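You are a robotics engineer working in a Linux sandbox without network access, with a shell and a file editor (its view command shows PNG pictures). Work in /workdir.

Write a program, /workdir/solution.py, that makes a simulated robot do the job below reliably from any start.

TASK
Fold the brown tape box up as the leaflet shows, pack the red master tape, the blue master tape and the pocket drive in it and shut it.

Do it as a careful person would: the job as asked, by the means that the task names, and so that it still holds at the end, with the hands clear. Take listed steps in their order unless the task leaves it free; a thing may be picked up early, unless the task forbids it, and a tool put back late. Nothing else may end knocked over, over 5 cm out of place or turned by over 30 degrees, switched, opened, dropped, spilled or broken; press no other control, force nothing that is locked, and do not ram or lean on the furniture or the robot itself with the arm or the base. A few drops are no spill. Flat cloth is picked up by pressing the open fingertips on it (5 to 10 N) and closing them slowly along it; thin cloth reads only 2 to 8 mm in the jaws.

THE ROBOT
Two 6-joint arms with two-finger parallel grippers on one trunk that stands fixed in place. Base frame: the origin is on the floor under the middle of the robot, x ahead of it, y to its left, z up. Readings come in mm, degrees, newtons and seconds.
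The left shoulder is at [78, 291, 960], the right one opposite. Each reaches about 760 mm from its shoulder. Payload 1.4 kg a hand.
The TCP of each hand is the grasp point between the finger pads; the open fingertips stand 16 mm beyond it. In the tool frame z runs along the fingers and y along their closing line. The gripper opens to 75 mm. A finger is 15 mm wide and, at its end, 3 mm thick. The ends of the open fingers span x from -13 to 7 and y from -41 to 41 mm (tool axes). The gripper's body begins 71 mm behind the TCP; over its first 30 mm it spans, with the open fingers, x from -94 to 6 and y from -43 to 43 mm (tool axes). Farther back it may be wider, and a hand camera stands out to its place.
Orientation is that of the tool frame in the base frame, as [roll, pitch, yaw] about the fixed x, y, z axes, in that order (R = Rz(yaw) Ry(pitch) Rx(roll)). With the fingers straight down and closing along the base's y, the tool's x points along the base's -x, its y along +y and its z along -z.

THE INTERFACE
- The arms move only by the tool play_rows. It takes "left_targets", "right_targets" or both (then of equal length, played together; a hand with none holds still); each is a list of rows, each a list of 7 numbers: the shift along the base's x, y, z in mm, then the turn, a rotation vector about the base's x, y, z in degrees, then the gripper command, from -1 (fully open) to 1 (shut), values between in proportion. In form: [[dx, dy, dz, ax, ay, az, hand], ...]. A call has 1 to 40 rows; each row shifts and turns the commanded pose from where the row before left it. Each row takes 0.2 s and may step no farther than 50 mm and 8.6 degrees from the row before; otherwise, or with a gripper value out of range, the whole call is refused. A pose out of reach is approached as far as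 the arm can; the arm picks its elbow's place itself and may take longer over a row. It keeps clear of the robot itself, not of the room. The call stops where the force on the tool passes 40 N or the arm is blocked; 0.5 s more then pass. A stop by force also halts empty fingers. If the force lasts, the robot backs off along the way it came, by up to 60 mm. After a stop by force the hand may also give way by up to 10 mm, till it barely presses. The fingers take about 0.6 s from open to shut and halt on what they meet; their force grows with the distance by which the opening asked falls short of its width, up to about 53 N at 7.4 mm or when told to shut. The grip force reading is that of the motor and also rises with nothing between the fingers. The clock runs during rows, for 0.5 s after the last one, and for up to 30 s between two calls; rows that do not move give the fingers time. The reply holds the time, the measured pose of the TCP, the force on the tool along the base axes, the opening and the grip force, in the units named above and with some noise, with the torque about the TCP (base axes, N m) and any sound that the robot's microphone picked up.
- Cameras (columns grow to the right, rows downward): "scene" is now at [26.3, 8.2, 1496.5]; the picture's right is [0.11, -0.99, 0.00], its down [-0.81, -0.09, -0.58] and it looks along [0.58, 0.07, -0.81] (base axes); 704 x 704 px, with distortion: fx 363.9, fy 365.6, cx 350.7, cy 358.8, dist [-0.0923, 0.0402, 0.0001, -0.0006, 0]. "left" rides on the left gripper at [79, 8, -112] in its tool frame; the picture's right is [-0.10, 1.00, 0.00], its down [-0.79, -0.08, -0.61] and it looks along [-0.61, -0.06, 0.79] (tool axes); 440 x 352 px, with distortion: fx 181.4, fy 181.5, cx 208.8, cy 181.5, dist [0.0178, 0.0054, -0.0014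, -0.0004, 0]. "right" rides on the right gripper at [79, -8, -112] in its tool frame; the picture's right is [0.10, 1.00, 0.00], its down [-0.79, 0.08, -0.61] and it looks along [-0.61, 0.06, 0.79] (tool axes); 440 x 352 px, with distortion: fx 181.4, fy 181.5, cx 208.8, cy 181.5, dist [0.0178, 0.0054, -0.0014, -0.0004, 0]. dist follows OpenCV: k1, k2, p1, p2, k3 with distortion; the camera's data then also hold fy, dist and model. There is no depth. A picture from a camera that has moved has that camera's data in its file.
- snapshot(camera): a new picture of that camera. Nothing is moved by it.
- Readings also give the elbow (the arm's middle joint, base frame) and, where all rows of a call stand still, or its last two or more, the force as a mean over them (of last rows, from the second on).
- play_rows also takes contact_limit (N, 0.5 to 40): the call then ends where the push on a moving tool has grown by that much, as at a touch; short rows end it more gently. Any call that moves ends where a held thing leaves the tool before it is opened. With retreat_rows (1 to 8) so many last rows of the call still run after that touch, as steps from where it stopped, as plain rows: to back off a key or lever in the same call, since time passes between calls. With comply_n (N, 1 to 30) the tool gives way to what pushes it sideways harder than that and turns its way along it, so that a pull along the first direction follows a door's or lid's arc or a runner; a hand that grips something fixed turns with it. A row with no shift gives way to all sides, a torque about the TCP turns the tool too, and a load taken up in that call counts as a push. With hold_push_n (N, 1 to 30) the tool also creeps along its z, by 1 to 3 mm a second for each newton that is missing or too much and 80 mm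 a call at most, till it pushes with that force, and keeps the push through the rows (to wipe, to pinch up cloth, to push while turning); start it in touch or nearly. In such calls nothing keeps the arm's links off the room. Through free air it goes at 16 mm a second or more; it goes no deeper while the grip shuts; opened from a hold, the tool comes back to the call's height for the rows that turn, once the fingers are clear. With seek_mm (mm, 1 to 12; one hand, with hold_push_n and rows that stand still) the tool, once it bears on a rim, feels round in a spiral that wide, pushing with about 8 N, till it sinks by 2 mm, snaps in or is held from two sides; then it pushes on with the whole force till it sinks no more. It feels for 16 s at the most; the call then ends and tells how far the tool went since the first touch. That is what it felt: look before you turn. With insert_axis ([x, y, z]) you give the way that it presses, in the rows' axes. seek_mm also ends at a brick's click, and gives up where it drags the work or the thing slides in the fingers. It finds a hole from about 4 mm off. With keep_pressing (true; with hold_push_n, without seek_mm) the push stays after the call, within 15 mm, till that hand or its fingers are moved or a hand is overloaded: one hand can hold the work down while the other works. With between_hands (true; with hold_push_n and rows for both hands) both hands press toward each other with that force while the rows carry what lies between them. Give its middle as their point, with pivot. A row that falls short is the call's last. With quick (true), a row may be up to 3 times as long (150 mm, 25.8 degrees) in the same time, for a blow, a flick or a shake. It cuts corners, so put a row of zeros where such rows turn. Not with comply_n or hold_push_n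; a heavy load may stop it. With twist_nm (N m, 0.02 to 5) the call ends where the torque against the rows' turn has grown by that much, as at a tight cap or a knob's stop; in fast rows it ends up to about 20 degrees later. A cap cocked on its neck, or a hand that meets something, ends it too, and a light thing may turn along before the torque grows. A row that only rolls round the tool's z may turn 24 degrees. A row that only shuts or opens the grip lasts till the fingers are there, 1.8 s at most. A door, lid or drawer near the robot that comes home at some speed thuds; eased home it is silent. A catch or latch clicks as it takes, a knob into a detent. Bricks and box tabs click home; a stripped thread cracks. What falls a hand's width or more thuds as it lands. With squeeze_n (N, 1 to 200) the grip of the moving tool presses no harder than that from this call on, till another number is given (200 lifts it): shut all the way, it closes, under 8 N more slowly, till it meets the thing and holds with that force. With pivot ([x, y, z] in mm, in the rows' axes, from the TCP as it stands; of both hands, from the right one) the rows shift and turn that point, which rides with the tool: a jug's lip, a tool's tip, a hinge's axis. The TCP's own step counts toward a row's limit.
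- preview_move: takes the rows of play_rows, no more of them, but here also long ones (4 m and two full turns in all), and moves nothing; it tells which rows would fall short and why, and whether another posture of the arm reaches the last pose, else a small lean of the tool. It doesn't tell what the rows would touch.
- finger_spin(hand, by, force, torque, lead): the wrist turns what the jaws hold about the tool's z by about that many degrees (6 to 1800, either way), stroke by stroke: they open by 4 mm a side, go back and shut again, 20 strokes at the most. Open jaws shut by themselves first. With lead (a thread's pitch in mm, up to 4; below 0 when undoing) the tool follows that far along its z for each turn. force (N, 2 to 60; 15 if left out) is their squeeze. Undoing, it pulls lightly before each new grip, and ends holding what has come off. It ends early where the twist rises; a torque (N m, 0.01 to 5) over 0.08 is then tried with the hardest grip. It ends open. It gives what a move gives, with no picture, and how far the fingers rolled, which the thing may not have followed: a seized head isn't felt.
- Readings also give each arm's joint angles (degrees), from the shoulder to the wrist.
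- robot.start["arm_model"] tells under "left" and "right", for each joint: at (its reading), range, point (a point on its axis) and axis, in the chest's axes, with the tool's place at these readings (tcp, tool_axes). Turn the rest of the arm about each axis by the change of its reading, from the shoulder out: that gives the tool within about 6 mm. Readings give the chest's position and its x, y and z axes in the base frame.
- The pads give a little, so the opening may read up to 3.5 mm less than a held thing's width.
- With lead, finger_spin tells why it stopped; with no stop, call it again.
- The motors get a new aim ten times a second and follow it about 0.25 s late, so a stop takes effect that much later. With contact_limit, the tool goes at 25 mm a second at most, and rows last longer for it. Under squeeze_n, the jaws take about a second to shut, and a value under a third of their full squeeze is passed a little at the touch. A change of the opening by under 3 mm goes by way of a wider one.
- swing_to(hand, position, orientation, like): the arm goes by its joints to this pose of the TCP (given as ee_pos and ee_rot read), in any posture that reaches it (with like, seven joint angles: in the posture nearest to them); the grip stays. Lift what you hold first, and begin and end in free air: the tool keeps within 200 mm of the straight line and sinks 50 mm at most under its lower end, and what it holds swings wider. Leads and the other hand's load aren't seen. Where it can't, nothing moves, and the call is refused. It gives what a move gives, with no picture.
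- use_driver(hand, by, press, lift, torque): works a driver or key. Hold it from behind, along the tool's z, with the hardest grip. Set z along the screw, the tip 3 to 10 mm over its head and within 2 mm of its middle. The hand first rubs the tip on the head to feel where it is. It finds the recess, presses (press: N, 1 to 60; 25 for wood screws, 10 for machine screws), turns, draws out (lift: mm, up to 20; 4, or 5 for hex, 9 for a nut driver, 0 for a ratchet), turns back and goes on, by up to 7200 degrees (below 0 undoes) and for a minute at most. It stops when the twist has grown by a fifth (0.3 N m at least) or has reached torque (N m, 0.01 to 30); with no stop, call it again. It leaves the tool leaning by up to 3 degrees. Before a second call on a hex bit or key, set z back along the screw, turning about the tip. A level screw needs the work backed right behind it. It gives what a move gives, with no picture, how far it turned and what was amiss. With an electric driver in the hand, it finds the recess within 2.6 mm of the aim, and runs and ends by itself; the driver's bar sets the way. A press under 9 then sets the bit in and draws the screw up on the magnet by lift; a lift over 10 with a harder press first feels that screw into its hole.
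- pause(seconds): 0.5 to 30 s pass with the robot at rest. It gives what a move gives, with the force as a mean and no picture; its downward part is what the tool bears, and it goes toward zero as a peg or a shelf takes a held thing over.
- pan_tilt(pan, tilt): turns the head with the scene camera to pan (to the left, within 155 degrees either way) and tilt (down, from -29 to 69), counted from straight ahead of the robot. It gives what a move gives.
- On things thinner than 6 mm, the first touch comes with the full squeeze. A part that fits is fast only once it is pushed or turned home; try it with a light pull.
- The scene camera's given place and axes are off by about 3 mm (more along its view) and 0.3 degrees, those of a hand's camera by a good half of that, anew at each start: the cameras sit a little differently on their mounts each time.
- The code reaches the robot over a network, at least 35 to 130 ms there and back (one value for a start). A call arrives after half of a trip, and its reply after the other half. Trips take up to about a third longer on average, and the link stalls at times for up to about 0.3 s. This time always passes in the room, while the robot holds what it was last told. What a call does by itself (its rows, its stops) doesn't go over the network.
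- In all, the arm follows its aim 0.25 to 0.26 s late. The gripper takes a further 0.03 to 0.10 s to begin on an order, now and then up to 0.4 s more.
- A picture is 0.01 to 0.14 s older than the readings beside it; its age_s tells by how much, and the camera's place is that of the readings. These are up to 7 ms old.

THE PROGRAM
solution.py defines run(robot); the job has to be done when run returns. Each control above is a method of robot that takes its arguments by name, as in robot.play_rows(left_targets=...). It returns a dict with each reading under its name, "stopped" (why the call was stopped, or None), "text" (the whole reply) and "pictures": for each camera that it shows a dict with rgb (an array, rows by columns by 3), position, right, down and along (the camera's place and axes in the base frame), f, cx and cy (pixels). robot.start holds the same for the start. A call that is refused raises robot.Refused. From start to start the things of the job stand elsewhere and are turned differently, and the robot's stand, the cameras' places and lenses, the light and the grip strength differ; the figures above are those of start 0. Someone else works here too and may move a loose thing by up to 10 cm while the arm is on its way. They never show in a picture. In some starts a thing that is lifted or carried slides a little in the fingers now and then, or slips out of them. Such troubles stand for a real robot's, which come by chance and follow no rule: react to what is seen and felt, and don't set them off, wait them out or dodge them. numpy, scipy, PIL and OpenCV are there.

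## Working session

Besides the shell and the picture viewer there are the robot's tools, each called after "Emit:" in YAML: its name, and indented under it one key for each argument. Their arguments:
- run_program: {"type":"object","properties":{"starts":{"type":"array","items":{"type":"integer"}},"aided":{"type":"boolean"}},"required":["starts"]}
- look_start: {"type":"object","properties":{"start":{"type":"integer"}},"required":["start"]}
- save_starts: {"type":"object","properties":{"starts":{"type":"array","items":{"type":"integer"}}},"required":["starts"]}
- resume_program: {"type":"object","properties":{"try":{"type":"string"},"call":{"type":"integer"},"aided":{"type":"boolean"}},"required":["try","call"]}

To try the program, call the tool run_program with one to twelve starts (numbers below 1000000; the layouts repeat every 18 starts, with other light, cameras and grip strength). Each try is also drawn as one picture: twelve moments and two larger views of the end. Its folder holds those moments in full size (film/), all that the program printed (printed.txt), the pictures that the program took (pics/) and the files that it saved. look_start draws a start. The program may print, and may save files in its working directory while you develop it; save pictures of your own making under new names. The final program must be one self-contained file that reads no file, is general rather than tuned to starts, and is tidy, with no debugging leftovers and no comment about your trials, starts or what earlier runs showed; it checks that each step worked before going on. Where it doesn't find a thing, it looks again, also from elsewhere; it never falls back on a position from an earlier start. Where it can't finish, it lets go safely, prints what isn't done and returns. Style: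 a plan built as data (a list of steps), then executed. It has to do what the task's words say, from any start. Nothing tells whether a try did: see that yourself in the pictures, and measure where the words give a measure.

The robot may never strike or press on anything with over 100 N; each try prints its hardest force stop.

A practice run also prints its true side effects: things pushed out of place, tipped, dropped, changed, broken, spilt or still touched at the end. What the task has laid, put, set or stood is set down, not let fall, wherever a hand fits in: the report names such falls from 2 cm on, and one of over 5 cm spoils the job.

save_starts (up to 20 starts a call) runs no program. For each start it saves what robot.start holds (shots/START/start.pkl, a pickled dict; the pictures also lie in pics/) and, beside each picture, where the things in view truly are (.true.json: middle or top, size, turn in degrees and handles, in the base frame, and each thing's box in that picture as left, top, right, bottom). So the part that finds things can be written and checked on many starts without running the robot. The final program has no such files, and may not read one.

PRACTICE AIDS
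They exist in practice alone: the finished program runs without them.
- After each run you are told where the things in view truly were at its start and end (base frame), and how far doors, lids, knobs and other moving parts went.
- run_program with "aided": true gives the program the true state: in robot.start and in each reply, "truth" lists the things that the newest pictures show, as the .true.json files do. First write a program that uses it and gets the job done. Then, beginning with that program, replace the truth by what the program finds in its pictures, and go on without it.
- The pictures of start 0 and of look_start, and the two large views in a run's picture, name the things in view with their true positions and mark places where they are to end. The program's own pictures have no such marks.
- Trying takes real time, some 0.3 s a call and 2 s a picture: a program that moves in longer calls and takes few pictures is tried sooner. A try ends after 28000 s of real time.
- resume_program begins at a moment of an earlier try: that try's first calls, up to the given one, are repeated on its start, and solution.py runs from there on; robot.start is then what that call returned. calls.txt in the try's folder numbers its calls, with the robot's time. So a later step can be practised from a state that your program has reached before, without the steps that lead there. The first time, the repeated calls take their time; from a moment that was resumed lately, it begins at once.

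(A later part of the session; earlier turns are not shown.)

Emit:
run_program:
  starts: [36,38,45,48,50,53]
  aided: true

```text
start 36: the program ran to its end; ended at 806 s after 398 calls; force stops 0; side effects: none; picture: runs/051_start36/film.png
truly, at the start (base frame, mm): brown tape box middle [473.0, 196.0, 751.0], turned -17.0 degrees; master tape middle [380.0, -229.0, 758.0], turned -100.0 degrees; brown tape box inside top [474.0, 197.0, 753.0], turned -17.0 degrees; master tape middle [735.0, -81.0, 758.0], turned -60.0 degrees; pocket drive middle [519.0, -97.0, 758.0], turned 22.0 degrees; brown tape box left front ear middle [325.0, 113.0, 751.0], turned to -0.0 degrees (shut 90.0, open 0.0); brown tape box left side middle [361.0, 230.0, 751.0], turned to 0.0 degrees (shut 90.0, open 0.0); brown tape box front wall middle [437.0, 79.0, 751.0], turned to -0.0 degrees (shut 90.0, open 0.0); brown tape box wall top middle [428.0, 51.0, 751.0], turned to 0.0 degrees (shut 90.0, open 0.0); brown tape box inner wall middle [420.0, 24.0, 751.0], turned to 0.0 degrees (shut 90.0, open 0.0); brown tape box left back ear middle [398.0, 347.0, 751.0], turned to 0.0 degrees (shut 90.0, open 0.0); brown tape box right front ear middle [548.0, 44.0, 751.0], turned to -0.0 degrees (shut 90.0, open 0.0); brown tape box back wall middle [509.0, 312.0, 751.0], turned to -0.0 degrees (shut 90.0, open 0.0); brown tape box right side middle [585.0, 161.0, 751.0], turned to 0.0 degrees (shut 90.0, open 0.0); brown tape box right back ear middle [621.0, 277.0, 751.0], turned to 0.0 degrees (shut 90.0, open 0.0); brown tape box left lid wing middle [443.0, 459.0, 751.0], turned to 0.0 degrees (shut 90.0, open 0.0)
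truly, at the end (base frame, mm): brown tape box middle [303.0, -33.0, 90.0], turned -176.0 degrees; master tape middle [380.0, -229.0, 758.0], turned -100.0 degrees; brown tape box inside top [303.0, -32.0, 88.0], turned -176.0 degrees; master tape middle [513.0, -305.0, 758.0], turned 51.0 degrees; pocket drive middle [417.0, -317.0, 758.0], turned 7.0 degrees
truly, parts that move: brown tape box left front ear turns from 90 (shut) to 0 (open) degrees: -0 at the start, -17.1 to 145.2 on the way, 82.4 at the end; brown tape box left side turns from 90 (shut) to 0 (open) degrees: 0 at the start, 0 to 142.4 on the way, 85.3 at the end; brown tape box front wall turns from 90 (shut) to 0 (open) degrees: -0 at the start, -3.8 to 90.6 on the way, 35.6 at the end; brown tape box wall top turns from 90 (shut) to 0 (open) degrees: 0 at the start, -8.4 to 63 on the way, -0.4 at the end; brown tape box inner wall turns from 90 (shut) to 0 (open) degrees: 0 at the start, 0 to 126.8 on the way, 78.9 at the end; brown tape box left back ear turns from 90 (shut) to 0 (open) degrees: 0 at the start, -17 to 145.3 on the way, 82.2 at the end; brown tape box right front ear turns from 90 (shut) to 0 (open) degrees: -0 at the start, -1.3 to 142.6 on the way, 81 at the end; brown tape box back wall turns from 90 (shut) to 0 (open) degrees: -0 at the start, -1.8 to 4.8 on the way, -0.5 at the end
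trouble: the inner wall did not lock
trouble: the box is not to be seen
Not done: roll and lock the front wall; fold up the far wing; fold up the near wing; fold up the flap; pack the pocket drive; pack the red tape; pack the blue tape; shut the lid (the box is not to be seen).

start 38: the program ran to its end; ended at 194 s after 88 calls; force stops 2, the hardest at 40 N; side effects: none; picture: runs/051_start38/film.png
truly, at the start (base frame, mm): brown tape box middle [396.0, 18.0, 751.0], turned 31.0 degrees; master tape middle [401.0, -340.0, 758.0], turned -48.0 degrees; brown tape box inside top [395.0, 19.0, 753.0], turned 31.0 degrees; master tape middle [438.0, -197.0, 761.0], turned -91.0 degrees; pocket drive middle [609.0, -185.0, 758.0], turned 33.0 degrees; brown tape box left back ear middle [234.0, 63.0, 751.0], turned to 0.0 degrees (shut 90.0, open 0.0); brown tape box left side middle [295.0, -42.0, 751.0], turned to 0.0 degrees (shut 90.0, open 0.0); brown tape box back wall middle [334.0, 123.0, 751.0], turned to -0.0 degrees (shut 90.0, open 0.0); brown tape box left lid wing middle [180.0, 172.0, 751.0], turned to 0.0 degrees (shut 90.0, open 0.0); brown tape box left front ear middle [358.0, -147.0, 751.0], turned to 0.0 degrees (shut 90.0, open 0.0); brown tape box lid middle [274.0, 224.0, 751.0], turned to 0.0 degrees (shut 90.0, open 0.0); brown tape box front wall middle [459.0, -87.0, 752.0], turned to 0.0 degrees (shut 90.0, open 0.0); brown tape box right back ear middle [435.0, 182.0, 751.0], turned to 0.0 degrees (shut 90.0, open 0.0); brown tape box right side middle [497.0, 78.0, 752.0], turned to -0.0 degrees (shut 90.0, open 0.0); brown tape box wall top middle [473.0, -112.0, 752.0], turned to -0.0 degrees (shut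 90.0, open 0.0); brown tape box inner wall middle [488.0, -137.0, 751.0], turned to -0.0 degrees (shut 90.0, open 0.0)
truly, at the end (base frame, mm): brown tape box middle [396.0, 18.0, 751.0], turned 31.0 degrees; master tape middle [401.0, -340.0, 758.0], turned -48.0 degrees; brown tape box inside top [395.0, 19.0, 753.0], turned 31.0 degrees; master tape middle [297.0, -249.0, 758.0], turned -174.0 degrees; pocket drive middle [563.0, -268.0, 758.0], turned -1.0 degrees; brown tape box inner wall middle [488.0, -137.0, 752.0], turned to -0.0 degrees (shut 90.0, open 0.0); brown tape box wall top middle [473.0, -112.0, 752.0], turned to -0.0 degrees (shut 90.0, open 0.0); brown tape box left front ear middle [358.0, -147.0, 752.0], turned to 0.0 degrees (shut 90.0, open 0.0); brown tape box front wall middle [459.0, -87.0, 752.0], turned to 0.0 degrees (shut 90.0, open 0.0); mobile phone middle [755.0, -464.0, 757.0], turned -2.0 degrees; brown tape box lid flap middle [217.0, 320.0, 751.0], turned to 0.0 degrees (shut 90.0, open 0.0); brown tape box right lid wing middle [365.0, 281.0, 751.0], turned to 0.0 degrees (shut 90.0, open 0.0); brown tape box right front ear middle [559.0, -28.0, 752.0], turned to -0.0 degrees (shut 90.0, open 0.0); brown tape box lid middle [274.0, 224.0, 751.0], turned to 0.0 degrees (shut 90.0, open 0.0); brown tape box left side middle [295.0, -42.0, 751.0], turned to 0.0 degrees (shut 90.0, open 0.0); brown tape box left lid wing middle [180.0, 172.0, 751.0], turned to 0.0 degrees (shut 90.0, open 0.0)
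truly, parts that move: brown tape box left back ear turns from 90 (shut) to 0 (open) degrees: 0 at the start, 0 to 0 on the way, 0 at the end; brown tape box left side turns from 90 (shut) to 0 (open) degrees: 0 at the start, 0 to 0 on the way, 0 at the end; brown tape box back wall turns from 90 (shut) to 0 (open) degrees: -0 at the start, -0 to -0 on the way, -0 at the end; brown tape box left lid wing turns from 90 (shut) to 0 (open) degrees: 0 at the start, 0 to 0 on the way, 0 at the end; brown tape box left front ear turns from 90 (shut) to 0 (open) degrees: 0 at the start, 0 to 0 on the way, 0 at the end; brown tape box lid turns from 90 (shut) to 0 (open) degrees: 0 at the start, 0 to 0 on the way, 0 at the end; brown tape box front wall turns from 90 (shut) to 0 (open) degrees: 0 at the start, 0 to 0 on the way, 0 at the end; brown tape box right back ear turns from 90 (shut) to 0 (open) degrees: 0 at the start, 0 to 0 on the way, -0 at the end
trouble: a move was stopped: stopped in row 25 (right hand): the force on the tool passed its limit at 40 N (the readings are from after the stop); the commanded pose is now the measured one
trouble: a move was stopped: stopped in row 19 (right hand): the force on the tool passed its limit at 40 N (the readings are from after the stop); the commanded pose is now the measured one
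Not done: put the things aside; fold up the far side; fold up the near side; fold in the ears; roll and lock the front wall; fold up the far wing; fold up the near wing; fold up the flap; pack the pocket drive; pack the red tape; pack the blue tape; shut the lid (a move was stopped: stopped in row 19 (right hand): the force on the tool passed its limit at 40 N (the readings are from after the stop); the commanded pose is now the measured one).

start 45: the program ran to its end; ended at 239 s after 148 calls; force stops 2, the hardest at 40 N; side effects: none; picture: runs/051_start45/film.png
truly, at the start (base frame, mm): brown tape box middle [299.0, 153.0, 751.0], turned -14.0 degrees; master tape middle [229.0, -148.0, 758.0], turned -53.0 degrees; brown tape box inside top [300.0, 154.0, 753.0], turned -14.0 degrees; master tape middle [291.0, -273.0, 758.0], turned -155.0 degrees; pocket drive middle [460.0, -122.0, 758.0], turned -17.0 degrees; brown tape box front wall middle [270.0, 34.0, 751.0], turned to -0.0 degrees (shut 90.0, open 0.0); brown tape box right side middle [413.0, 125.0, 751.0], turned to 0.0 degrees (shut 90.0, open 0.0); brown tape box wall top middle [263.0, 6.0, 751.0], turned to -0.0 degrees (shut 90.0, open 0.0); brown tape box right front ear middle [384.0, 6.0, 751.0], turned to -0.0 degrees (shut 90.0, open 0.0); brown tape box inner wall middle [256.0, -22.0, 751.0], turned to 0.0 degrees (shut 90.0, open 0.0); brown tape box left side middle [185.0, 181.0, 751.0], turned to 0.0 degrees (shut 90.0, open 0.0); brown tape box back wall middle [328.0, 271.0, 751.0], turned to -0.0 degrees (shut 90.0, open 0.0); brown tape box right back ear middle [442.0, 243.0, 751.0], turned to 0.0 degrees (shut 90.0, open 0.0); brown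 tape box left back ear middle [215.0, 299.0, 751.0], turned to 0.0 degrees (shut 90.0, open 0.0); brown tape box lid middle [356.0, 385.0, 751.0], turned to 0.0 degrees (shut 90.0, open 0.0); brown tape box right lid wing middle [461.0, 363.0, 751.0], turned to 0.0 degrees (shut 90.0, open 0.0)
truly, at the end (base frame, mm): brown tape box middle [198.0, 230.0, 752.0], turned -28.0 degrees; master tape middle [415.0, -240.0, 758.0], turned -53.0 degrees; brown tape box inside top [199.0, 232.0, 753.0], turned -28.0 degrees; master tape middle [295.0, -279.0, 758.0], turned -162.0 degrees; pocket drive middle [457.0, -367.0, 761.0], turned 0.0 degrees; brown tape box right side middle [285.0, 184.0, 776.0], turned to 74.1 degrees (shut 90.0, open 0.0); brown tape box right back ear middle [342.0, 291.0, 776.0], turned to 0.2 degrees (shut 90.0, open 0.0); brown tape box back wall middle [256.0, 338.0, 752.0], turned to -0.0 degrees (shut 90.0, open 0.0); brown tape box right front ear middle [227.0, 76.0, 776.0], turned to -0.1 degrees (shut 90.0, open 0.0); brown tape box front wall middle [140.0, 122.0, 752.0], turned to 0.1 degrees (shut 90.0, open 0.0); brown tape box wall top middle [127.0, 97.0, 752.0], turned to -0.1 degrees (shut 90.0, open 0.0); brown tape box left side middle [95.0, 286.0, 752.0], turned to 0.2 degrees (shut 90.0, open 0.0); brown tape box right lid wing middle [407.0, 393.0, 752.0], turned to 0.2 degrees (shut 90.0, open 0.0); brown tape box inner wall middle [113.0, 72.0, 752.0], turned to -0.0 degrees (shut 90.0, open 0.0); brown tape box left back ear middle [153.0, 393.0, 752.0], turned to 0.2 degrees (shut 90.0, open 0.0); brown tape box lid middle [311.0, 441.0, 751.0], turned to 0.0 degrees (shut 90.0, open 0.0)
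truly, parts that move: brown tape box front wall turns from 90 (shut) to 0 (open) degrees: -0 at the start, -0 to 0.4 on the way, 0.1 at the end; brown tape box right side turns from 90 (shut) to 0 (open) degrees: 0 at the start, 0 to 128.9 on the way, 74.1 at the end; brown tape box wall top turns from 90 (shut) to 0 (open) degrees: -0 at the start, -0.1 to -0 on the way, -0.1 at the end; brown tape box right front ear turns from 90 (shut) to 0 (open) degrees: -0 at the start, -0.1 to -0 on the way, -0.1 at the end; brown tape box inner wall turns from 90 (shut) to 0 (open) degrees: 0 at the start, -0.1 to 0 on the way, -0 at the end; brown tape box left side turns from 90 (shut) to 0 (open) degrees: 0 at the start, 0 to 0.2 on the way, 0.2 at the end; brown tape box back wall turns from 90 (shut) to 0 (open) degrees: -0 at the start, -0 to 0.1 on the way, -0 at the end; brown tape box right back ear turns from 90 (shut) to 0 (open) degrees: 0 at the start, 0 to 0.2 on the way, 0.2 at the end
trouble: the box is not where it was
trouble: the box is not where it was
Not done: fold up the far side; fold up the near side; fold in the ears; roll and lock the front wall; fold up the far wing; fold up the near wing; fold up the flap; pack the pocket drive; pack the red tape; pack the blue tape; shut the lid (the box is not where it was).

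start 48: the program ran to its end; ended at 612 s after 334 calls; force stops 3, the hardest at 40 N; side effects: none; picture: runs/051_start48/film.png
truly, at the start (base frame, mm): brown tape box middle [363.0, 147.0, 751.0], turned -14.0 degrees; master tape middle [302.0, -277.0, 758.0], turned 100.0 degrees; brown tape box inside top [363.0, 148.0, 753.0], turned -14.0 degrees; master tape middle [303.0, -181.0, 758.0], turned 171.0 degrees; pocket drive middle [416.0, -202.0, 758.0], turned 146.0 degrees; brown tape box left front ear middle [220.0, 55.0, 751.0], turned to -0.0 degrees (shut 90.0, open 0.0); brown tape box front wall middle [334.0, 28.0, 751.0], turned to -0.0 degrees (shut 90.0, open 0.0); brown tape box wall top middle [327.0, 0.0, 751.0], turned to -0.0 degrees (shut 90.0, open 0.0); brown tape box inner wall middle [320.0, -28.0, 751.0], turned to 0.0 degrees (shut 90.0, open 0.0); brown tape box left side middle [249.0, 174.0, 751.0], turned to 0.0 degrees (shut 90.0, open 0.0); brown tape box right front ear middle [448.0, 0.0, 751.0], turned to -0.0 degrees (shut 90.0, open 0.0); brown tape box right side middle [477.0, 119.0, 751.0], turned to 0.0 degrees (shut 90.0, open 0.0); brown tape box left back ear middle [278.0, 292.0, 751.0], turned to 0.0 degrees (shut 90.0, open 0.0); brown tape box back wall middle [391.0, 265.0, 751.0], turned to -0.0 degrees (shut 90.0, open 0.0); brown tape box right back ear middle [505.0, 237.0, 751.0], turned to 0.0 degrees (shut 90.0, open 0.0); brown tape box left lid wing middle [316.0, 408.0, 751.0], turned to 0.0 degrees (shut 90.0, open 0.0)
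truly, at the end (base frame, mm): brown tape box middle [399.0, 146.0, 752.0], turned 6.0 degrees; master tape middle [302.0, -277.0, 758.0], turned 100.0 degrees; brown tape box inside top [399.0, 148.0, 753.0], turned 6.0 degrees; master tape middle [303.0, -181.0, 758.0], turned 171.0 degrees; pocket drive middle [416.0, -202.0, 758.0], turned 146.0 degrees; brown tape box left lid wing middle [266.0, 376.0, 752.0], turned to 0.3 degrees (shut 90.0, open 0.0); brown tape box lid flap middle [360.0, 496.0, 752.0], turned to 0.1 degrees (shut 90.0, open 0.0); brown tape box lid middle [372.0, 384.0, 751.0], turned to 0.0 degrees (shut 90.0, open 0.0); brown tape box left back ear middle [322.0, 235.0, 781.0], turned to 82.5 degrees (shut 90.0, open 0.0); brown tape box back wall middle [385.0, 268.0, 752.0], turned to -0.0 degrees (shut 90.0, open 0.0); brown tape box right lid wing middle [479.0, 399.0, 752.0], turned to 0.2 degrees (shut 90.0, open 0.0); brown tape box right back ear middle [456.0, 250.0, 782.0], turned to 81.7 degrees (shut 90.0, open 0.0); brown tape box left side middle [304.0, 136.0, 777.0], turned to 82.0 degrees (shut 90.0, open 0.0)
truly, parts that move: brown tape box left front ear turns from 90 (shut) to 0 (open) degrees: -0 at the start, -10.9 to 145.8 on the way, 82.8 at the end; brown tape box front wall turns from 90 (shut) to 0 (open) degrees: -0 at the start, -0.3 to 90.6 on the way, 52 at the end; brown tape box wall top turns from 90 (shut) to 0 (open) degrees: -0 at the start, -0.2 to 62.2 on the way, 18.3 at the end; brown tape box inner wall turns from 90 (shut) to 0 (open) degrees: 0 at the start, 0 to 124.4 on the way, 70.4 at the end; brown tape box left side turns from 90 (shut) to 0 (open) degrees: 0 at the start, 0 to 139.9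 on the way, 82 at the end; brown tape box right front ear turns from 90 (shut) to 0 (open) degrees: -0 at the start, -2.1 to 145.8 on the way, 82.9 at the end; brown tape box right side turns from 90 (shut) to 0 (open) degrees: 0 at the start, 0 to 135.4 on the way, 79.2 at the end; brown tape box left back ear turns from 90 (shut) to 0 (open) degrees: 0 at the start, -10.9 to 146 on the way, 82.5 at the end
trouble: the inner wall did not lock
trouble: a move was stopped: stopped in row 3 (right hand): the force on the tool passed its limit at 40 N (the readings are from after the stop); the commanded pose is now the measured one
Not done: roll and lock the front wall; fold up the far wing; fold up the near wing; fold up the flap; pack the pocket drive; pack the red tape; pack the blue tape; shut the lid (a move was stopped: stopped in row 3 (right hand): the force on the tool passed its limit at 40 N (the readings are from after the stop); the commanded pose is now the measured one).

start 50: the program ran to its end; ended at 1078 s after 566 calls; force stops 0; side effects: none; picture: runs/051_start50/film.png
truly, at the start (base frame, mm): brown tape box middle [331.0, 69.0, 751.0], turned 7.0 degrees; master tape middle [359.0, -167.0, 760.0], turned -66.0 degrees; brown tape box inside top [331.0, 70.0, 753.0], turned 7.0 degrees; master tape middle [283.0, -289.0, 758.0], turned 136.0 degrees; pocket drive middle [508.0, -250.0, 760.0], turned 91.0 degrees; brown tape box left side middle [215.0, 54.0, 751.0], turned to -0.0 degrees (shut 90.0, open 0.0); brown tape box front wall middle [347.0, -53.0, 751.0], turned to -0.0 degrees (shut 90.0, open 0.0); brown tape box left front ear middle [231.0, -68.0, 751.0], turned to -0.0 degrees (shut 90.0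, open 0.0); brown tape box wall top middle [350.0, -81.0, 751.0], turned to -0.0 degrees (shut 90.0, open 0.0); brown tape box inner wall middle [354.0, -110.0, 751.0], turned to 0.0 degrees (shut 90.0, open 0.0); brown tape box left back ear middle [200.0, 175.0, 751.0], turned to 0.0 degrees (shut 90.0, open 0.0); brown tape box back wall middle [316.0, 190.0, 751.0], turned to 0.0 degrees (shut 90.0, open 0.0); brown tape box right side middle [448.0, 83.0, 751.0], turned to -0.0 degrees (shut 90.0, open 0.0); brown tape box right front ear middle [463.0, -38.0, 751.0], turned to -0.0 degrees (shut 90.0, open 0.0); brown tape box right back ear middle [432.0, 204.0, 751.0], turned to 0.0 degrees (shut 90.0, open 0.0); brown tape box lid middle [302.0, 306.0, 751.0], turned to 0.0 degrees (shut 90.0, open 0.0)
truly, at the end (base frame, mm): brown tape box middle [419.0, -187.0, 751.0], turned 4.0 degrees; master tape middle [454.0, -212.0, 761.0], turned 97.0 degrees; brown tape box inside top [419.0, -185.0, 753.0], turned 4.0 degrees; master tape middle [383.0, -217.0, 761.0], turned -83.0 degrees; pocket drive middle [411.0, -137.0, 761.0], turned -178.0 degrees; brown tape box wall top middle [426.0, -280.0, 803.0], turned to 81.9 degrees (shut 90.0, open 0.0); brown tape box front wall middle [426.0, -284.0, 777.0], turned to 89.5 degrees (shut 90.0, open 0.0); brown tape box inner wall middle [426.0, -276.0, 778.0], turned to 97.2 degrees (shut 90.0, open 0.0); brown tape box left side middle [327.0, -194.0, 777.0], turned to 88.7 degrees (shut 90.0, open 0.0); brown tape box left back ear middle [348.0, -96.0, 778.0], turned to 83.2 degrees (shut 90.0, open 0.0); brown tape box right side middle [510.0, -180.0, 777.0], turned to 88.9 degrees (shut 90.0, open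 0.0); brown tape box lid flap middle [401.0, 41.0, 925.0], turned to 92.7 degrees (shut 90.0, open 0.0)
truly, parts that move: brown tape box left side turns from 90 (shut) to 0 (open) degrees: -0 at the start, -0 to 142.9 on the way, 88.7 at the end; brown tape box front wall turns from 90 (shut) to 0 (open) degrees: -0 at the start, -1.4 to 90.6 on the way, 89.5 at the end; brown tape box left front ear turns from 90 (shut) to 0 (open) degrees: -0 at the start, -17.9 to 145.7 on the way, 89.6 at the end; brown tape box wall top turns from 90 (shut) to 0 (open) degrees: -0 at the start, -0.2 to 97.8 on the way, 81.9 at the end; brown tape box inner wall turns from 90 (shut) to 0 (open) degrees: 0 at the start, 0 to 109.2 on the way, 97.2 at the end; brown tape box left back ear turns from 90 (shut) to 0 (open) degrees: 0 at the start, -17.9 to 146.3 on the way, 83.2 at the end; brown tape box back wall turns from 90 (shut) to 0 (open) degrees: 0 at the start, -1.7 to 31.2 on the way, 20.3 at the end; brown tape box right side turns from 90 (shut) to 0 (open) degrees: -0 at the start, -0 to 140.6 on the way, 88.9 at the end
trouble: a move was stopped: stopped in row 8 (left hand): the arm was blocked (hand on something outside); the commanded pose is now the measured one
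trouble: the box is not to be seen
Not done: shut the lid (the box is not to be seen).

start 53: the program ran to its end; ended at 1201 s after 625 calls; force stops 3, the hardest at 40 N; side effects: none; picture: runs/051_start53/film.png
truly, at the start (base frame, mm): brown tape box middle [497.0, 71.0, 751.0], turned 4.0 degrees; master tape middle [485.0, -302.0, 758.0], turned -7.0 degrees; brown tape box inside top [496.0, 73.0, 753.0], turned 4.0 degrees; master tape middle [592.0, -222.0, 758.0], turned 120.0 degrees; pocket drive middle [731.0, -131.0, 758.0], turned 126.0 degrees; brown tape box left side middle [380.0, 63.0, 751.0], turned to 0.0 degrees (shut 90.0, open 0.0); brown tape box left back ear middle [372.0, 185.0, 751.0], turned to 0.0 degrees (shut 90.0, open 0.0); brown tape box left front ear middle [388.0, -59.0, 751.0], turned to -0.0 degrees (shut 90.0, open 0.0); brown tape box left lid wing middle [373.0, 306.0, 751.0], turned to 0.0 degrees (shut 90.0, open 0.0); brown tape box back wall middle [488.0, 193.0, 751.0], turned to -0.0 degrees (shut 90.0, open 0.0); brown tape box front wall middle [505.0, -51.0, 751.0], turned to -0.0 degrees (shut 90.0, open 0.0); brown tape box wall top middle [507.0, -79.0, 751.0], turned to -0.0 degrees (shut 90.0, open 0.0); brown tape box lid middle [480.0, 310.0, 751.0], turned to 0.0 degrees (shut 90.0, open 0.0); brown tape box inner wall middle [509.0, -108.0, 751.0], turned to 0.0 degrees (shut 90.0, open 0.0); brown tape box right side middle [613.0, 79.0, 751.0], turned to 0.0 degrees (shut 90.0, open 0.0); brown tape box right back ear middle [605.0, 201.0, 751.0], turned to 0.0 degrees (shut 90.0, open 0.0)
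truly, at the end (base frame, mm): brown tape box middle [421.0, 19.0, 752.0], turned -1.0 degrees; master tape middle [402.0, -360.0, 758.0], turned -84.0 degrees; brown tape box inside top [421.0, 21.0, 753.0], turned -1.0 degrees; master tape middle [519.0, -386.0, 758.0], turned 104.0 degrees; pocket drive middle [559.0, -208.0, 758.0], turned 107.0 degrees; brown tape box lid flap middle [426.0, 347.0, 772.0], turned to 98.8 degrees (shut 90.0, open 0.0); brown tape box left lid wing middle [338.0, 263.0, 772.0], turned to 90.4 degrees (shut 90.0, open 0.0); brown tape box wall top middle [420.0, -74.0, 803.0], turned to 89.4 degrees (shut 90.0, open 0.0); brown tape box front wall middle [420.0, -77.0, 777.0], turned to 89.4 degrees (shut 90.0, open 0.0); brown tape box inner wall middle [420.0, -70.0, 777.0], turned to 89.8 degrees (shut 90.0, open 0.0); brown tape box lid middle [425.0, 259.0, 751.0], turned to 0.0 degrees (shut 90.0, open 0.0); brown tape box left front ear middle [358.0, -73.0, 776.0], turned to 89.6 degrees (shut 90.0, open 0.0); mobile phone middle [905.0, -414.0, 757.0], turned -2.0 degrees; brown tape box right lid wing middle [512.0, 261.0, 772.0], turned to 89.0 degrees (shut 90.0, open 0.0); brown tape box left back ear middle [360.0, 118.0, 776.0], turned to 81.3 degrees (shut 90.0, open 0.0); brown tape box right side middle [513.0, 18.0, 777.0], turned to 89.2 degrees (shut 90.0, open 0.0)
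truly, parts that move: brown tape box left side turns from 90 (shut) to 0 (open) degrees: 0 at the start, 0 to 146.9 on the way, 91 at the end; brown tape box left back ear turns from 90 (shut) to 0 (open) degrees: 0 at the start, -27.9 to 145.5 on the way, 81.3 at the end; brown tape box left front ear turns from 90 (shut) to 0 (open) degrees: -0 at the start, -27.9 to 145.5 on the way, 89.6 at the end; brown tape box left lid wing turns from 90 (shut) to 0 (open) degrees: 0 at the start, 0 to 155.6 on the way, 90.4 at the end; brown tape box back wall turns from 90 (shut) to 0 (open) degrees: -0 at the start, -0.9 to 1.1 on the way, -0 at the end; brown tape box front wall turns from 90 (shut) to 0 (open) degrees: -0 at the start, -1.4 to 90.6 on the way, 89.4 at the end; brown tape box wall top turns from 90 (shut) to 0 (open) degrees: -0 at the start, -0.2 to 97.4 on the way, 89.4 at the end; brown tape box lid turns from 90 (shut) to 0 (open) degrees: 0 at the start, -0.2 to 1 on the way, 0 at the end
trouble: the box is not where it was
trouble: the pocket drive could not be picked up
trouble: the pocket drive could not be picked up
Not done: pack the pocket drive; pack the red tape; pack the blue tape; shut the lid (the pocket drive could not be picked up).
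```

```bash
cd /workdir; for s in 38 45; do echo "--- $s"; cut -c1-190 runs/051_start$s/log.txt; done
```

```text
--- 38
#0 ===== find the box and the things t=0 box(396,18,0)31/0 
#3 desk 207.5
#11 look l    0.55 0.75 s2 n85 d[ 3.8  4.5 -0.3] 
#16 ===== put the things aside t=25 
#19 item r blue tape 0.65 [ 440. -199.   81.] [ 2.4 -2.3 -8. ]
#22 grasp r want [ -76 -210    6] is [ -77 -210    7] F [0 0 1] w59  
#25 put r want [-223 -182    6] is [-224 -182    6] F [1 0 2] w59  
#32 item r pocket drive 0.49 [ 612. -192.   33.] [ 3. -7.  0.]
#37 TROUBLE a move was stopped: stopped in row 25 (right hand): the force on the tool passed its limit at 40 N (the readings are from after the stop); the command 
#45 item r pocket drive 0.22 [ 584. -225.    3.] [ 11.3  24.  -21. ]
#51 item r pocket drive 0.49 [ 579. -256.   22.] [ 5.5 -7.  -2. ]
#58   dragged pocket drive [ 575. -267.    3.]
#61 item r pocket drive 0.43 [ 576. -278.   -1.] [ 5.1 -9.   0. ]
#68   dragged pocket drive [ 572. -266.    3.]
#71 item r pocket drive 0.44 [ 572. -278.  178.] [  4.5 -10.   -1. ]
#78   dragged pocket drive [ 568. -266.    3.]
#81 item r pocket drive 0.48 [ 570. -275.   -3.] [ 4.7 -7.  -2. ]
#86 TROUBLE a move was stopped: stopped in row 19 (right hand): the force on the tool passed its limit at 40 N (the readings are from after the stop); the command 
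#88 END 
#88 wall 134 sim 193.8
--- 45
#0 ===== find the box and the things t=0 box(299,153,0)-14/0 
#3 desk 150.0
#16 ===== put the things aside t=24 
#19 item r red tape 0.73 [ 230. -149.  127.] [ 1.2 -1.   0. ]
#26   dragged red tape [ 412. -242.  127.]
#29 item r pocket drive 0.67 [ 462. -122.  163.] [1.5 0.2 0. ]
#32 grasp r want [ 224 -225    6] is [ 223 -226    5] F [1 0 2] w49  
#35 put r want [ 282 -466    6] is [ 281 -469    8] F [-2  0  2] w49  
#39 ===== fold up the far side t=66 
#48   lift from 0 tilt 53: w 63>10 [-1 -2  4] box(301,152,0)-14/0 fS=7
#61   stopped stopped in row 13 (left hand): the force on the to box(302,151,0)-14/0 fS=12
#64 look s  far side 12 0.90 0.35 s6 n96 d[-1.2 -2.6  0.1] fS:42/12
#66 look l  far side 9 0.88 0.48 s1 n151 d[-1.1 -2.9  0.4] 
#71   lift from 9 tilt 53: w 64>46 [ 0 -1  3] box(293,152,0)-14/0 fS=64
#82   lift from 33 tilt 53: w 57>30 [ 0 -1  4] box(286,153,0)-15/0 fS=102
#88 look l  far side 57 0.87 0.56 s1 n133 d[-0.9 -3.2  0.4] 
#94   stopped stopped in row 12 (left hand): the force on the to box(254,167,0)-18/0 fS=56
#97 look s FAILED far side 57 0.59 0.43 s0 n67 d[ 30.1 -17.2   3.4] 
#99 look l  far side 56 0.63 0.39 s7 n140 d[-1.5 -2.4 -0. ] 
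#104 look l  far side 56 0.72 0.22 s0 n143 d[-1.8 -2.9 -0. ] 
#107   over from 56 w 16/16 box(253,167,0)-18/0 fS=129
#113 look l  far side 74 0.83 0.54 s1 n154 d[-2.5 -2.7  0.1] fS:94/74
#119   stopped row 7 (row 7: the arm would meet the robot's body; box(200,229,0)-28/0 fS=74
#122 look s FAILED far side 74 0.26 0.22 s0 n61 d[ 50.5 -64.7  10.1] 
#124 look l FAILED far side 77 0.20 0.82 s2 n75 d[-0.6 -1.6  0.1] 
#124 look l  far side 74 0.35 0.84 s0 n90 d[ 6.1 -3.6  0.1] fS:81/74
#129 look l FAILED far side 74 0.49 0.52 s4 n142 d[ 5.8 -3.1 -0.2] 
#129 look l  far side 74 0.52 0.59 s6 n187 d[24.3 -3.5 -0.2] fS:100/74
#135   stopped row 2 (row 2: the arm would meet the robot's body; box(198,230,1)-28/0 
#138 look l FAILED   0.45 0.50 s0 n140 d[ 2. -1.  0.] 
#138 look l FAILED   0.45 0.50 s0 n140 d[ 2. -1.  0.] 
#138 TROUBLE the box is not where it was 
#146 look l FAILED   0.44 0.47 s0 n124 d[-4.4 -2.6 -0.3] 
#146 look l FAILED   0.42 0.46 s0 n121 d[-4.4 -2.6 -0.3] 
#146 TROUBLE the box is not where it was 
#148 END 
#148 wall 186 sim 239.1
```

```bash
cd /workdir; for s in 36 48; do echo "--- $s"; cut -c1-170 runs/051_start$s/log.txt | grep -v '^#[0-9]* item' | head -110; done
```

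```text
--- 36
#0 ===== find the box and the things t=0 box(473,196,0)-17/0 
#3 desk 300.0
#16 ===== put the things aside t=25 
#26   dragged pocket drive [ 467. -302.   37.]
#36   dragged blue tape [734. -86. 120.]
#52   dragged blue tape [ 642. -168.   -1.]
#62   dragged blue tape [ 631. -169.  178.]
#72   dragged blue tape [ 510. -311.   50.]
#72 ===== fold up the far side t=172 
#81   moved box(383,149,0)-21/0 
#93   stopped stopped in row 26 (left hand): the arm was blocked box(386,148,0)-21/0 fS=3
#96 look s  far side 3 0.92 0.59 s1 n140 d[-0.9 -3.5 -0. ] 
#98 look l  far side 2 0.85 0.36 s0 n155 d[-0.5 -3.4  0.1] 
#102   lift from 2 tilt 53: w 64>11 [-1 -2  5] box(384,148,0)-21/0 fS=13
#115   stopped stopped in row 26 (left hand): the arm was blocked box(379,151,0)-22/0 fS=20
#120 look l  far side 17 0.81 0.36 s0 n155 d[-2.2 -3.6  0.4] fS:17/20
#127   stopped stopped in row 26 (left hand): the arm was blocked box(369,154,0)-22/0 fS=39
#130 look s  far side 39 0.91 0.56 s4 n143 d[-0.9 -3.   0.1] fS:17/39
#132 look l  far side 38 0.78 0.35 s0 n167 d[-1.7 -2.5  0.2] 
#139   stopped stopped in row 26 (left hand): the arm was blocked box(356,160,0)-23/0 fS=71
#144 look l  far side 71 0.86 0.79 s5 n146 d[ 3.6 -5.6 -0.4] fS:83/71
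#150   stopped stopped in row 38 (left hand): the arm was blocked box(344,167,0)-25/0 fS=78
#160 look l  far side 79 0.56 0.60 s1 n145 d[-2.2 -2.8  0.3] 
#166   stopped stopped in row 40 (left hand): the arm was blocked box(335,173,0)-26/0 fS=81
#171 look l  far side 82 0.58 0.59 s1 n141 d[-2.4 -2.5  0.3] 
#171 ===== fold up the near side t=364 
#179   moved box(361,146,1)13/0 fS=76
#187   moved box(394,133,1)22/0 
#196   lift from 2 tilt 39: w 66>12 [ 2 -1  5] box(398,133,1)22/0 nS=17 fS=81
#207   lift from 15 tilt 39: w 65>44 [ 2 -3  5] box(407,138,0)23/0 nS=62
#218   lift from 31 tilt 37: w 61>13 [ 2 -1  5] box(408,137,0)23/0 nS=120
#227   over from 68 w 21/21 box(407,136,0)23/0 nFE=-17 nS=142 nBE=-17
#231 look s  near side 82 0.66 0.76 s7 n161 d[12.3  2.   0.4] nS:68/82
#233 ===== fold in the ears t=480 box(408,137,0)23/0 nFE=-2 nS=82 nBE=-2
#241   moved box(396,128,0)1/0 
#248 look l    0.54 0.77 s2 n156 d[ 0.4  0.2 -0.4] 
#251   ear -4 2.5 box(393,128,1)2/0 fS=88 fBE=139
#258   ear -4 2.0 box(392,128,2)2/1 nS=89 FW=-4 IW=2 nBE=145 fS=82 fBE=79
#265   ear 11 2.1 box(392,129,1)2/0 nS=82 FW=-1 nBE=83 fFE=143 fS=90
#272   ear -4 2.0 box(391,129,3)2/0 nFE=145 nS=89 fFE=81 fS=82
#274 ===== roll and lock the front wall t=599 box(391,129,1)2/0 nFE=82 nS=83 IW=0
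#281 lifted l want [-64 -96  58] is [-65 -95  58] F [-3  2 -1] w2 box(391,127,21)2/9 nFE=90 
#282 under r want [ -10 -188   12] is [  -8 -190   11] F [ 0 -1  0] w0 box(384,133,21)5/10 nFE=88 FW=0 
#286 look l    0.52 0.70 s9 n204 d[  3.8 -10.7   1.2] 
#288 square l want [-35  45   1] is [-37  49   4] F [-3  1 25] w55 box(385,136,0)5/0 nFE=82 nS=91 FW=6 WT=3 IW=2 
#289 up r want [-10 -97  93] is [-12 -90  99] F [-1 -2  1] w62 nFE=89 FW=84 WT=8 IW=7 fFE=88 fS=79 
#290 f[0. 0.] r want [-10 -80  94] is [-12 -70  97] F [ 2 -3  2] w62 FW=91 WT=13 IW=11 fFE=92 
#291 f[-1. -1.] r want [-10 -67  85] is [-11 -61  86] F [-1 -1  4] w62 WT=30 IW=14 fFE=94 
#292 f[0. 0.] r want [-10 -60  72] is [-10 -56  75] F [-3 -1  7] w62 WT=42 IW=19 fFE=96 
#293 f[-0. -1.] r want [-10 -57  61] is [ -9 -54  59] F [-1  1  5] w61 WT=44 IW=49 fS=82 
#294 f[-1. -1.] r want [-10 -58  50] is [-10 -58  48] F [0 0 5] w54 FW=87 WT=41 IW=76 fFE=89 
#295 f[0. 0.] r want [-10 -99  38] is [-10 -92  22] F [-1  2  2] w43 WT=36 IW=96 fS=84 
#296   (left the tool)
#297 f[0. 2.] r want [-10 -99  38] is [-10 -91  22] F [-1  0  1] w45 box(386,136,0)5/0 WT=29 IW=98 
#298 f[0. 4.] r want [-10 -99  38] is [-10 -91  23] F [-1  0  0] w45  
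#299 f[0. 6.] r want [-10 -99  24] is [ -9 -88  22] F [2 6 0] w40 WT=14 IW=119 
#300 f[0. 7.] r want [-10 -99  14] is [-10 -89  14] F [2 0 0] w28 FW=90 WT=28 IW=125 fS=87 
#301 f[0. 7.] r want [-10 -99  10] is [-10 -91  13] F [-2 -1 -5] w16 WT=43 IW=127 
#302 shut r want [-10 -99  10] is [ -9 -89  14] F [2 2 1] w8 WT=57 IW=123 
#306 shut r want [-10 -99  10] is [ -9 -89  12] F [-2  0  1] w8 WT=61 IW=119 
#310 shut r want [-10 -99  10] is [-10 -89  11] F [-1 -1  1] w8 box(387,135,0)5/0  
#314 shut r want [-10 -99  10] is [-10 -89  11] F [-2  0  0] w8 box(388,134,0)5/0  
#319 off r want [-10 -94  80] is [-12 -94  76] F [-1 -2  0] w26 box(388,135,0)5/0 FW=52 WT=36 IW=70 fFE=82 fS=82 
#320 top r want [-10 -81  48] is [ -8 -83  52] F [-2  1 19] w0 WT=39 IW=83 fFE=89 fS=91 
#326 TROUBLE the inner wall did not lock nS=83
#334 look l    0.71 0.75 s5 n215 d[-0.2 -1.7 -0.1] IW:60/70
#339   moved box(397,132,1)1/0 
#342 look l    0.49 0.74 s2 n211 d[ 0.  -2.7 -0.6] 
#344 square l want [-35  45   1] is [-37  46   5] F [-4  0 24] w52 box(397,132,0)1/0 nS=91 FW=50 WT=36 IW=70 fFE=81 fS=82 
#349 f[0. 0.] r want [-10 -96  57] is [-15 -93  59] F [-1 -1  5] w62 FW=64 WT=38 IW=74 fFE=101 
#350 f[-0. -1.] r want [-10 -86  66] is [-15 -85  59] F [-2 -2  4] w62 FW=71 fFE=111 fS=86 
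#351 f[-0.  0.] r want [-10 -75  71] is [-13 -78  60] F [-2 -2  0] w62 FW=73 
#352 f[0. 2.] r want [-10 -75  71] is [-10 -73  61] F [-1 -1  0] w62 FW=68 fFE=98 
#353 f[0. 3.] r want [-10 -75  71] is [ -8 -71  64] F [-1  0  0] w62 FW=64 fFE=91 fS=84 
#354 f[-0.  4.] r want [-10 -65  73] is [ -7 -60  68] F [-3 -2 -1] w62 FW=66 WT=36 IW=70 fFE=84 fS=81 
#355 f[0. 0.] r want [-10 -60  72] is [-19 -76  41] F [-3 -2  0] w62 FW=52 fFE=81 
#356 f[1. 4.] r want [-10 -60  72] is [-13 -62  53] F [-2 -3  0] w62 FW=58 
#357 f[1. 7.] r want [-10 -60  72] is [ -7 -55  66] F [3 1 0] w62 FW=71 IW=68 fFE=85 
#358 f[1. 8.] r want [-10 -57  61] is [ -6 -54  64] F [-1 -1  0] w60 FW=74 WT=34 
#359 f[1. 8.] r want [-10 -58  50] is [ -6 -58  56] F [ 0 -2  0] w54  
#360 f[0. 0.] r want [-10 -99  38] is [  -7 -111   40] F [-1 -5  8] w49 WT=8 IW=95 
#361 f[ 0. -1.] r want [-10 -99  24] is [  -7 -106   40] F [-2 -5 13] w49  
#362 f[ 0. -3.] r want [-10 -99  24] is [  -7 -106   39] F [-1 -3 16] w49 IW=97 
#363 f[ 0. -6.] r want [-10 -99  24] is [  -7 -107   39] F [ 0 -2 19] w49 FW=72 
#364 f[ 0. -8.] r want [-10 -99  14] is [  -7 -104   38] F [-3 -4 20] w49 WT=11 
#365 f[ 0. -8.] r want [-10 -99  14] is [  -7 -104   38] F [-1 -4 20] w49  
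#366 f[ 0. -8.] r want [-10 -99  14] is [  -7 -104   38] F [-1 -5 21] w49  
#367 f[ 0. -8.] r want [-10 -99  10] is [  -7 -100   38] F [-1 -5 19] w49 fS=83 
#368 f[ 0. -8.] r want [-10 -99  10] is [  -6 -101   38] F [-1 -4 19] w49  
#369 f[ 0. -8.] r want [-10 -99  10] is [  -6 -101   38] F [-1 -4 19] w49 box(398,132,0)1/0  
#370 shut r want [-10 -99  10] is [ -7 -96  40] F [ 0 -2  8] w49 FW=71 WT=13 
#374 shut r want [-10 -99  10] is [  -7 -103   36] F [-1 -5  9] w49 FW=61 WT=23 IW=98 fFE=101 fS=90 
#378 shut r want [-10 -99  10] is [  -7 -109   33] F [-2 -6  8] w48 FW=54 WT=28 IW=93 fFE=103 fS=89 
#382 shut r want [-10 -99  10] is [  -8 -115   27] F [-4 -9  7] w47 box(398,133,0)1/0 FW=45 WT=35 IW=89 fFE=99 
#387 off r want [-10 -95  80] is [ -5 -94  58] F [ 1  1 -8] w46 box(399,134,8)1/5 FW=66 WT=13 IW=78 fFE=84 BW=5 fS=81 
#388 top r want [-10 -81  48] is [  -7 -122   17] F [-1 -7 18] w46 box(399,134,0)1/0 nFE=86 FW=15 WT=17 IW=91 fFE=81 BW=0 
#394 look s FAILED overview  0.38 0.48 s1 n430 d[404. 439. 176.] 
#396 look s FAILED overview  0.37 0.49 s1 n431 d[404. 439. 176.] 
#396 TROUBLE the box is not to be seen box(304,-33,-661)-176/160 
#398 END box(303,-33,-661)-176/160 
#398 wall 646 sim 805.7
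--- 48
#0 ===== find the box and the things t=0 box(363,147,0)-14/0 
#3 desk 205.0
#16 ===== put the things aside t=25 
#16 ===== fold up the far side t=25 
#25   lift from 0 tilt 53: w 65>8 [-3 -1  2] box(365,145,0)-13/0 fS=7
#38   stopped stopped in row 11 (left hand): the force on the to box(362,146,0)-14/0 
#41 look s  far side 5 0.90 0.59 s1 n160 d[ 0.2 -0.5  0.4] 
#43 look l  far side 6 0.93 0.49 s1 n153 d[0.5 0.1 0.4] 
#47   lift from 6 tilt 53: w 61>8 [-3  0  1] box(360,147,0)-14/0 fS=11
#58   lift from 10 tilt 53: w 54>44 [-2 -1  1] box(352,148,0)-15/0 fS=70
#69   lift from 36 tilt 53: w 54>12 [-2  0  2] fFE=-2 fS=135 fBE=-2
#78   (left the tool)
#79   over from 76 w 24/25 box(337,152,0)-16/0 fS=120
#85 look l  far side 80 0.88 0.60 s2 n139 d[-1.  -1.6 -0.2] 
#90 look l  far side 78 0.88 0.58 s1 n137 d[-1.7 -1.2 -0.2] fS:97/78
#96   stopped stopped in row 14 (left hand): the force on the to box(347,150,0)-15/0 fS=62
#101 look l  far side 62 0.91 0.78 s0 n160 d[-0.4 -1.4  0.3] fS:91/62
#104   over from 62 w 17/16 box(342,152,0)-16/0 fS=135
#110 look l  far side 81 0.93 0.58 s1 n153 d[-0.2 -1.2  0.1] 
#110 ===== fold up the near side t=189 fS=79
#118   moved box(388,130,1)21/0 
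#127   lift from 1 tilt 43: w 65>10 [4 0 1] box(386,128,0)21/0 nS=9
#137   lift from 8 tilt 43: w 65>11 [2 1 2] box(392,131,0)22/0 nS=14
#148   lift from 13 tilt 43: w 66>47 [2 0 2] box(401,137,0)24/0 nS=52
#159   lift from 25 tilt 41: w 64>42 [ 3 -1  2] box(406,140,0)25/0 nS=72
#170   lift from 38 tilt 41: w 60>14 [3 2 1] box(408,142,0)25/0 nS=126
#179   over from 73 w 23/23 box(410,143,0)26/0 nFE=-11 nS=140 nBE=-11
#183 look s  near side 82 0.64 0.73 s7 n162 d[12.6  4.8 -0.1] nS:68/82
#185 ===== fold in the ears t=322 box(410,143,1)26/0 nFE=1 nS=82 nBE=1
#188 look l    0.56 0.83 s1 n168 d[ 5.1  1.7 -0.2] 
#193   moved box(398,126,1)6/0 
#203   ear -4 1.9 box(398,127,1)6/0 fS=90 fBE=145
#210   ear -4 2.4 box(396,127,1)7/0 nS=91 fS=79 nBE=146 fBE=82
#217   ear 11 2.2 box(397,127,3)7/2 nS=82 fFE=146 fS=89 nBE=83 BW=-2
#224   ear -4 2.0 box(397,127,2)7/1 nFE=146 nS=89 fFE=83 fS=79
#226 ===== roll and lock the front wall t=441 box(396,128,1)7/0 nFE=83 nS=82 BW=-0
#233 lifted l want [-64 -96  58] is [-62 -96  57] F [-2  1  0] w2 box(395,125,21)7/9 nFE=90 
#234 under r want [ -10 -188   12] is [ -10 -190   10] F [0 0 0] w0 box(389,129,21)9/10 nFE=87 
#240 square l want [-35  45   1] is [-39  47   2] F [ 0  1 25] w57 box(389,133,0)10/0 nFE=83 FW=6 WT=3 IW=2 nS=91 
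#241 up r want [-10 -97  93] is [-11 -90 101] F [-1 -2  1] w62 nFE=90 FW=90 WT=8 IW=6 fFE=91 
#242 f[0. 0.] r want [-10 -80  94] is [-12 -74  94] F [-2 -5  3] w62 WT=22 IW=13 fFE=94 
#243 f[-0. -0.] r want [-10 -67  85] is [-11 -64  85] F [-3 -3  5] w62 WT=35 IW=18 fFE=96 
#244 f[0. 0.] r want [-10 -60  72] is [-11 -59  70] F [-1  0  6] w63 WT=29 IW=48 
#245 f[ 0. -0.] r want [-10 -57  61] is [-10 -58  59] F [-3 -1  5] w60 IW=68 fFE=94 
#246 f[ 0. -0.] r want [-10 -58  50] is [-11 -59  52] F [-1 -1  5] w54 WT=27 IW=80 fS=81 
#247 f[0. 0.] r want [-10 -99  38] is [-11 -99  27] F [-2 -3  4] w45 FW=89 WT=23 IW=102 fFE=89 fS=83 
#248   (left the tool)
#249 f[0. 1.] r want [-10 -99  38] is [-11 -99  25] F [-3 -2  2] w45 WT=22 
#250 f[0. 3.] r want [-10 -99  38] is [-10 -98  27] F [4 2 2] w45  
#251 f[0. 4.] r want [-10 -99  24] is [ -9 -98  23] F [-2  1  4] w39 WT=9 IW=123 
#252 f[0. 4.] r want [-10 -99  14] is [-10 -96  18] F [1 0 0] w33 WT=22 fS=85 
#253 f[0. 4.] r want [-10 -99  10] is [-10 -95  15] F [-2 -3  0] w25 WT=32 IW=124 
#254 shut r want [-10 -99  10] is [-10 -97  15] F [ 1 -1  0] w8 FW=91 WT=56 IW=123 fS=88 
#258 shut r want [-10 -99  10] is [-10 -97  14] F [-2 -4  1] w8 WT=60 IW=119 
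#262 shut r want [-10 -99  10] is [-10 -97  12] F [-2 -3  2] w8  
#266 shut r want [-10 -99  10] is [-10 -97  11] F [-3 -4  1] w8 WT=62 IW=118 
#271 off r want [-10 -95  80] is [-11 -93  79] F [-2 -1  0] w26 box(390,133,0)10/0 nFE=88 FW=52 WT=35 IW=70 fFE=83 fS=79 
#272 top r want [-10 -81  48] is [ -9 -76  60] F [ 0  2 18] w0 FW=58 IW=76 fFE=92 
#278 TROUBLE the inner wall did not lock box(389,133,0)10/0 nS=82
#286 look l    0.67 0.85 s1 n190 d[ 2.8  0.1 -0.2] IW:48/70
#291   moved box(395,129,0)6/0 
#296 square l want [-35  45   1] is [-40  47   2] F [-1  0 22] w53 FW=51 IW=70 nS=92 
#301 f[0. 0.] r want [-10 -96  61] is [-14 -92  63] F [-3 -2  6] w63 FW=66 WT=36 IW=72 fFE=104 fS=81 
#302 f[-0. -1.] r want [-10 -86  68] is [-14 -85  62] F [-1 -3  3] w63 FW=74 fFE=115 fS=84 
#303 f[-0. -0.] r want [-10 -75  72] is [-14 -75  61] F [-1 -3  2] w63 FW=78 fFE=120 fS=87 
#304 f[-0.  1.] r want [-10 -75  72] is [-11 -73  63] F [2 0 2] w63 FW=72 fFE=111 fS=85 
#305 f[-0.  2.] r want [-10 -75  72] is [ -9 -72  64] F [ 0 -1  0] w63 FW=69 fFE=105 
#306 f[-0.  3.] r want [-10 -65  73] is [ -7 -61  68] F [ 1 -1  0] w63 FW=64 WT=35 IW=70 fFE=87 fS=80 
#307 f[0. 0.] r want [-10 -60  72] is [-19 -75  42] F [-1 -1  0] w63 FW=52 fFE=83 
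#308 f[1. 4.] r want [-10 -60  72] is [-11 -62  56] F [ 4  2 -1] w63 FW=59 
#309 f[1. 6.] r want [-10 -60  72] is [-10 -57  63] F [-3 -3  0] w63 FW=66 IW=68 
#310 f[1. 8.] r want [-10 -57  61] is [ -7 -55  64] F [-2 -3  0] w60 FW=73 WT=33 fFE=88 
#311 f[1. 7.] r want [-10 -58  50] is [ -7 -58  56] F [-3 -1 -1] w54 FW=75 IW=66 
#312 f[0. 0.] r want [-10 -99  38] is [  -8 -109   41] F [-1 -3  8] w49 WT=7 IW=95 fFE=87 
#313 f[ 0. -1.] r want [-10 -99  24] is [  -7 -106   40] F [-1 -4 13] w49 IW=97 
#314 f[ 0. -4.] r want [-10 -99  24] is [  -8 -106   39] F [ 0 -3 16] w49  
#315 f[ 0. -6.] r want [-10 -99  24] is [  -8 -107   38] F [-5 -4 19] w49  
#316 f[ 0. -8.] r want [-10 -99  14] is [  -7 -103   38] F [-4 -5 20] w49  
#317 f[ 0. -8.] r want [-10 -99  14] is [  -7 -103   38] F [-2 -4 19] w49  
#318 f[ 0. -8.] r want [-10 -99  14] is [  -7 -103   38] F [-1 -4 19] w49 fS=82 
#319 f[ 0. -8.] r want [-10 -99  10] is [ -7 -99  38] F [-3 -4 19] w49 WT=9 
#320 f[ 0. -8.] r want [-10 -99  10] is [  -7 -100   38] F [-1 -3 19] w49  
#321 f[ 0. -8.] r want [-10 -99  10] is [  -7 -100   38] F [-1 -4 19] w49  
#322 shut r want [-10 -99  10] is [ -7 -95  40] F [ 2 -2  9] w49 FW=73 
#332 TROUBLE a move was stopped: stopped in row 3 (right hand): the force on the tool passed its limit at 40 N (the readings are from after the stop); the commande box(39
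#334 END 
#334 wall 519 sim 611.7
```

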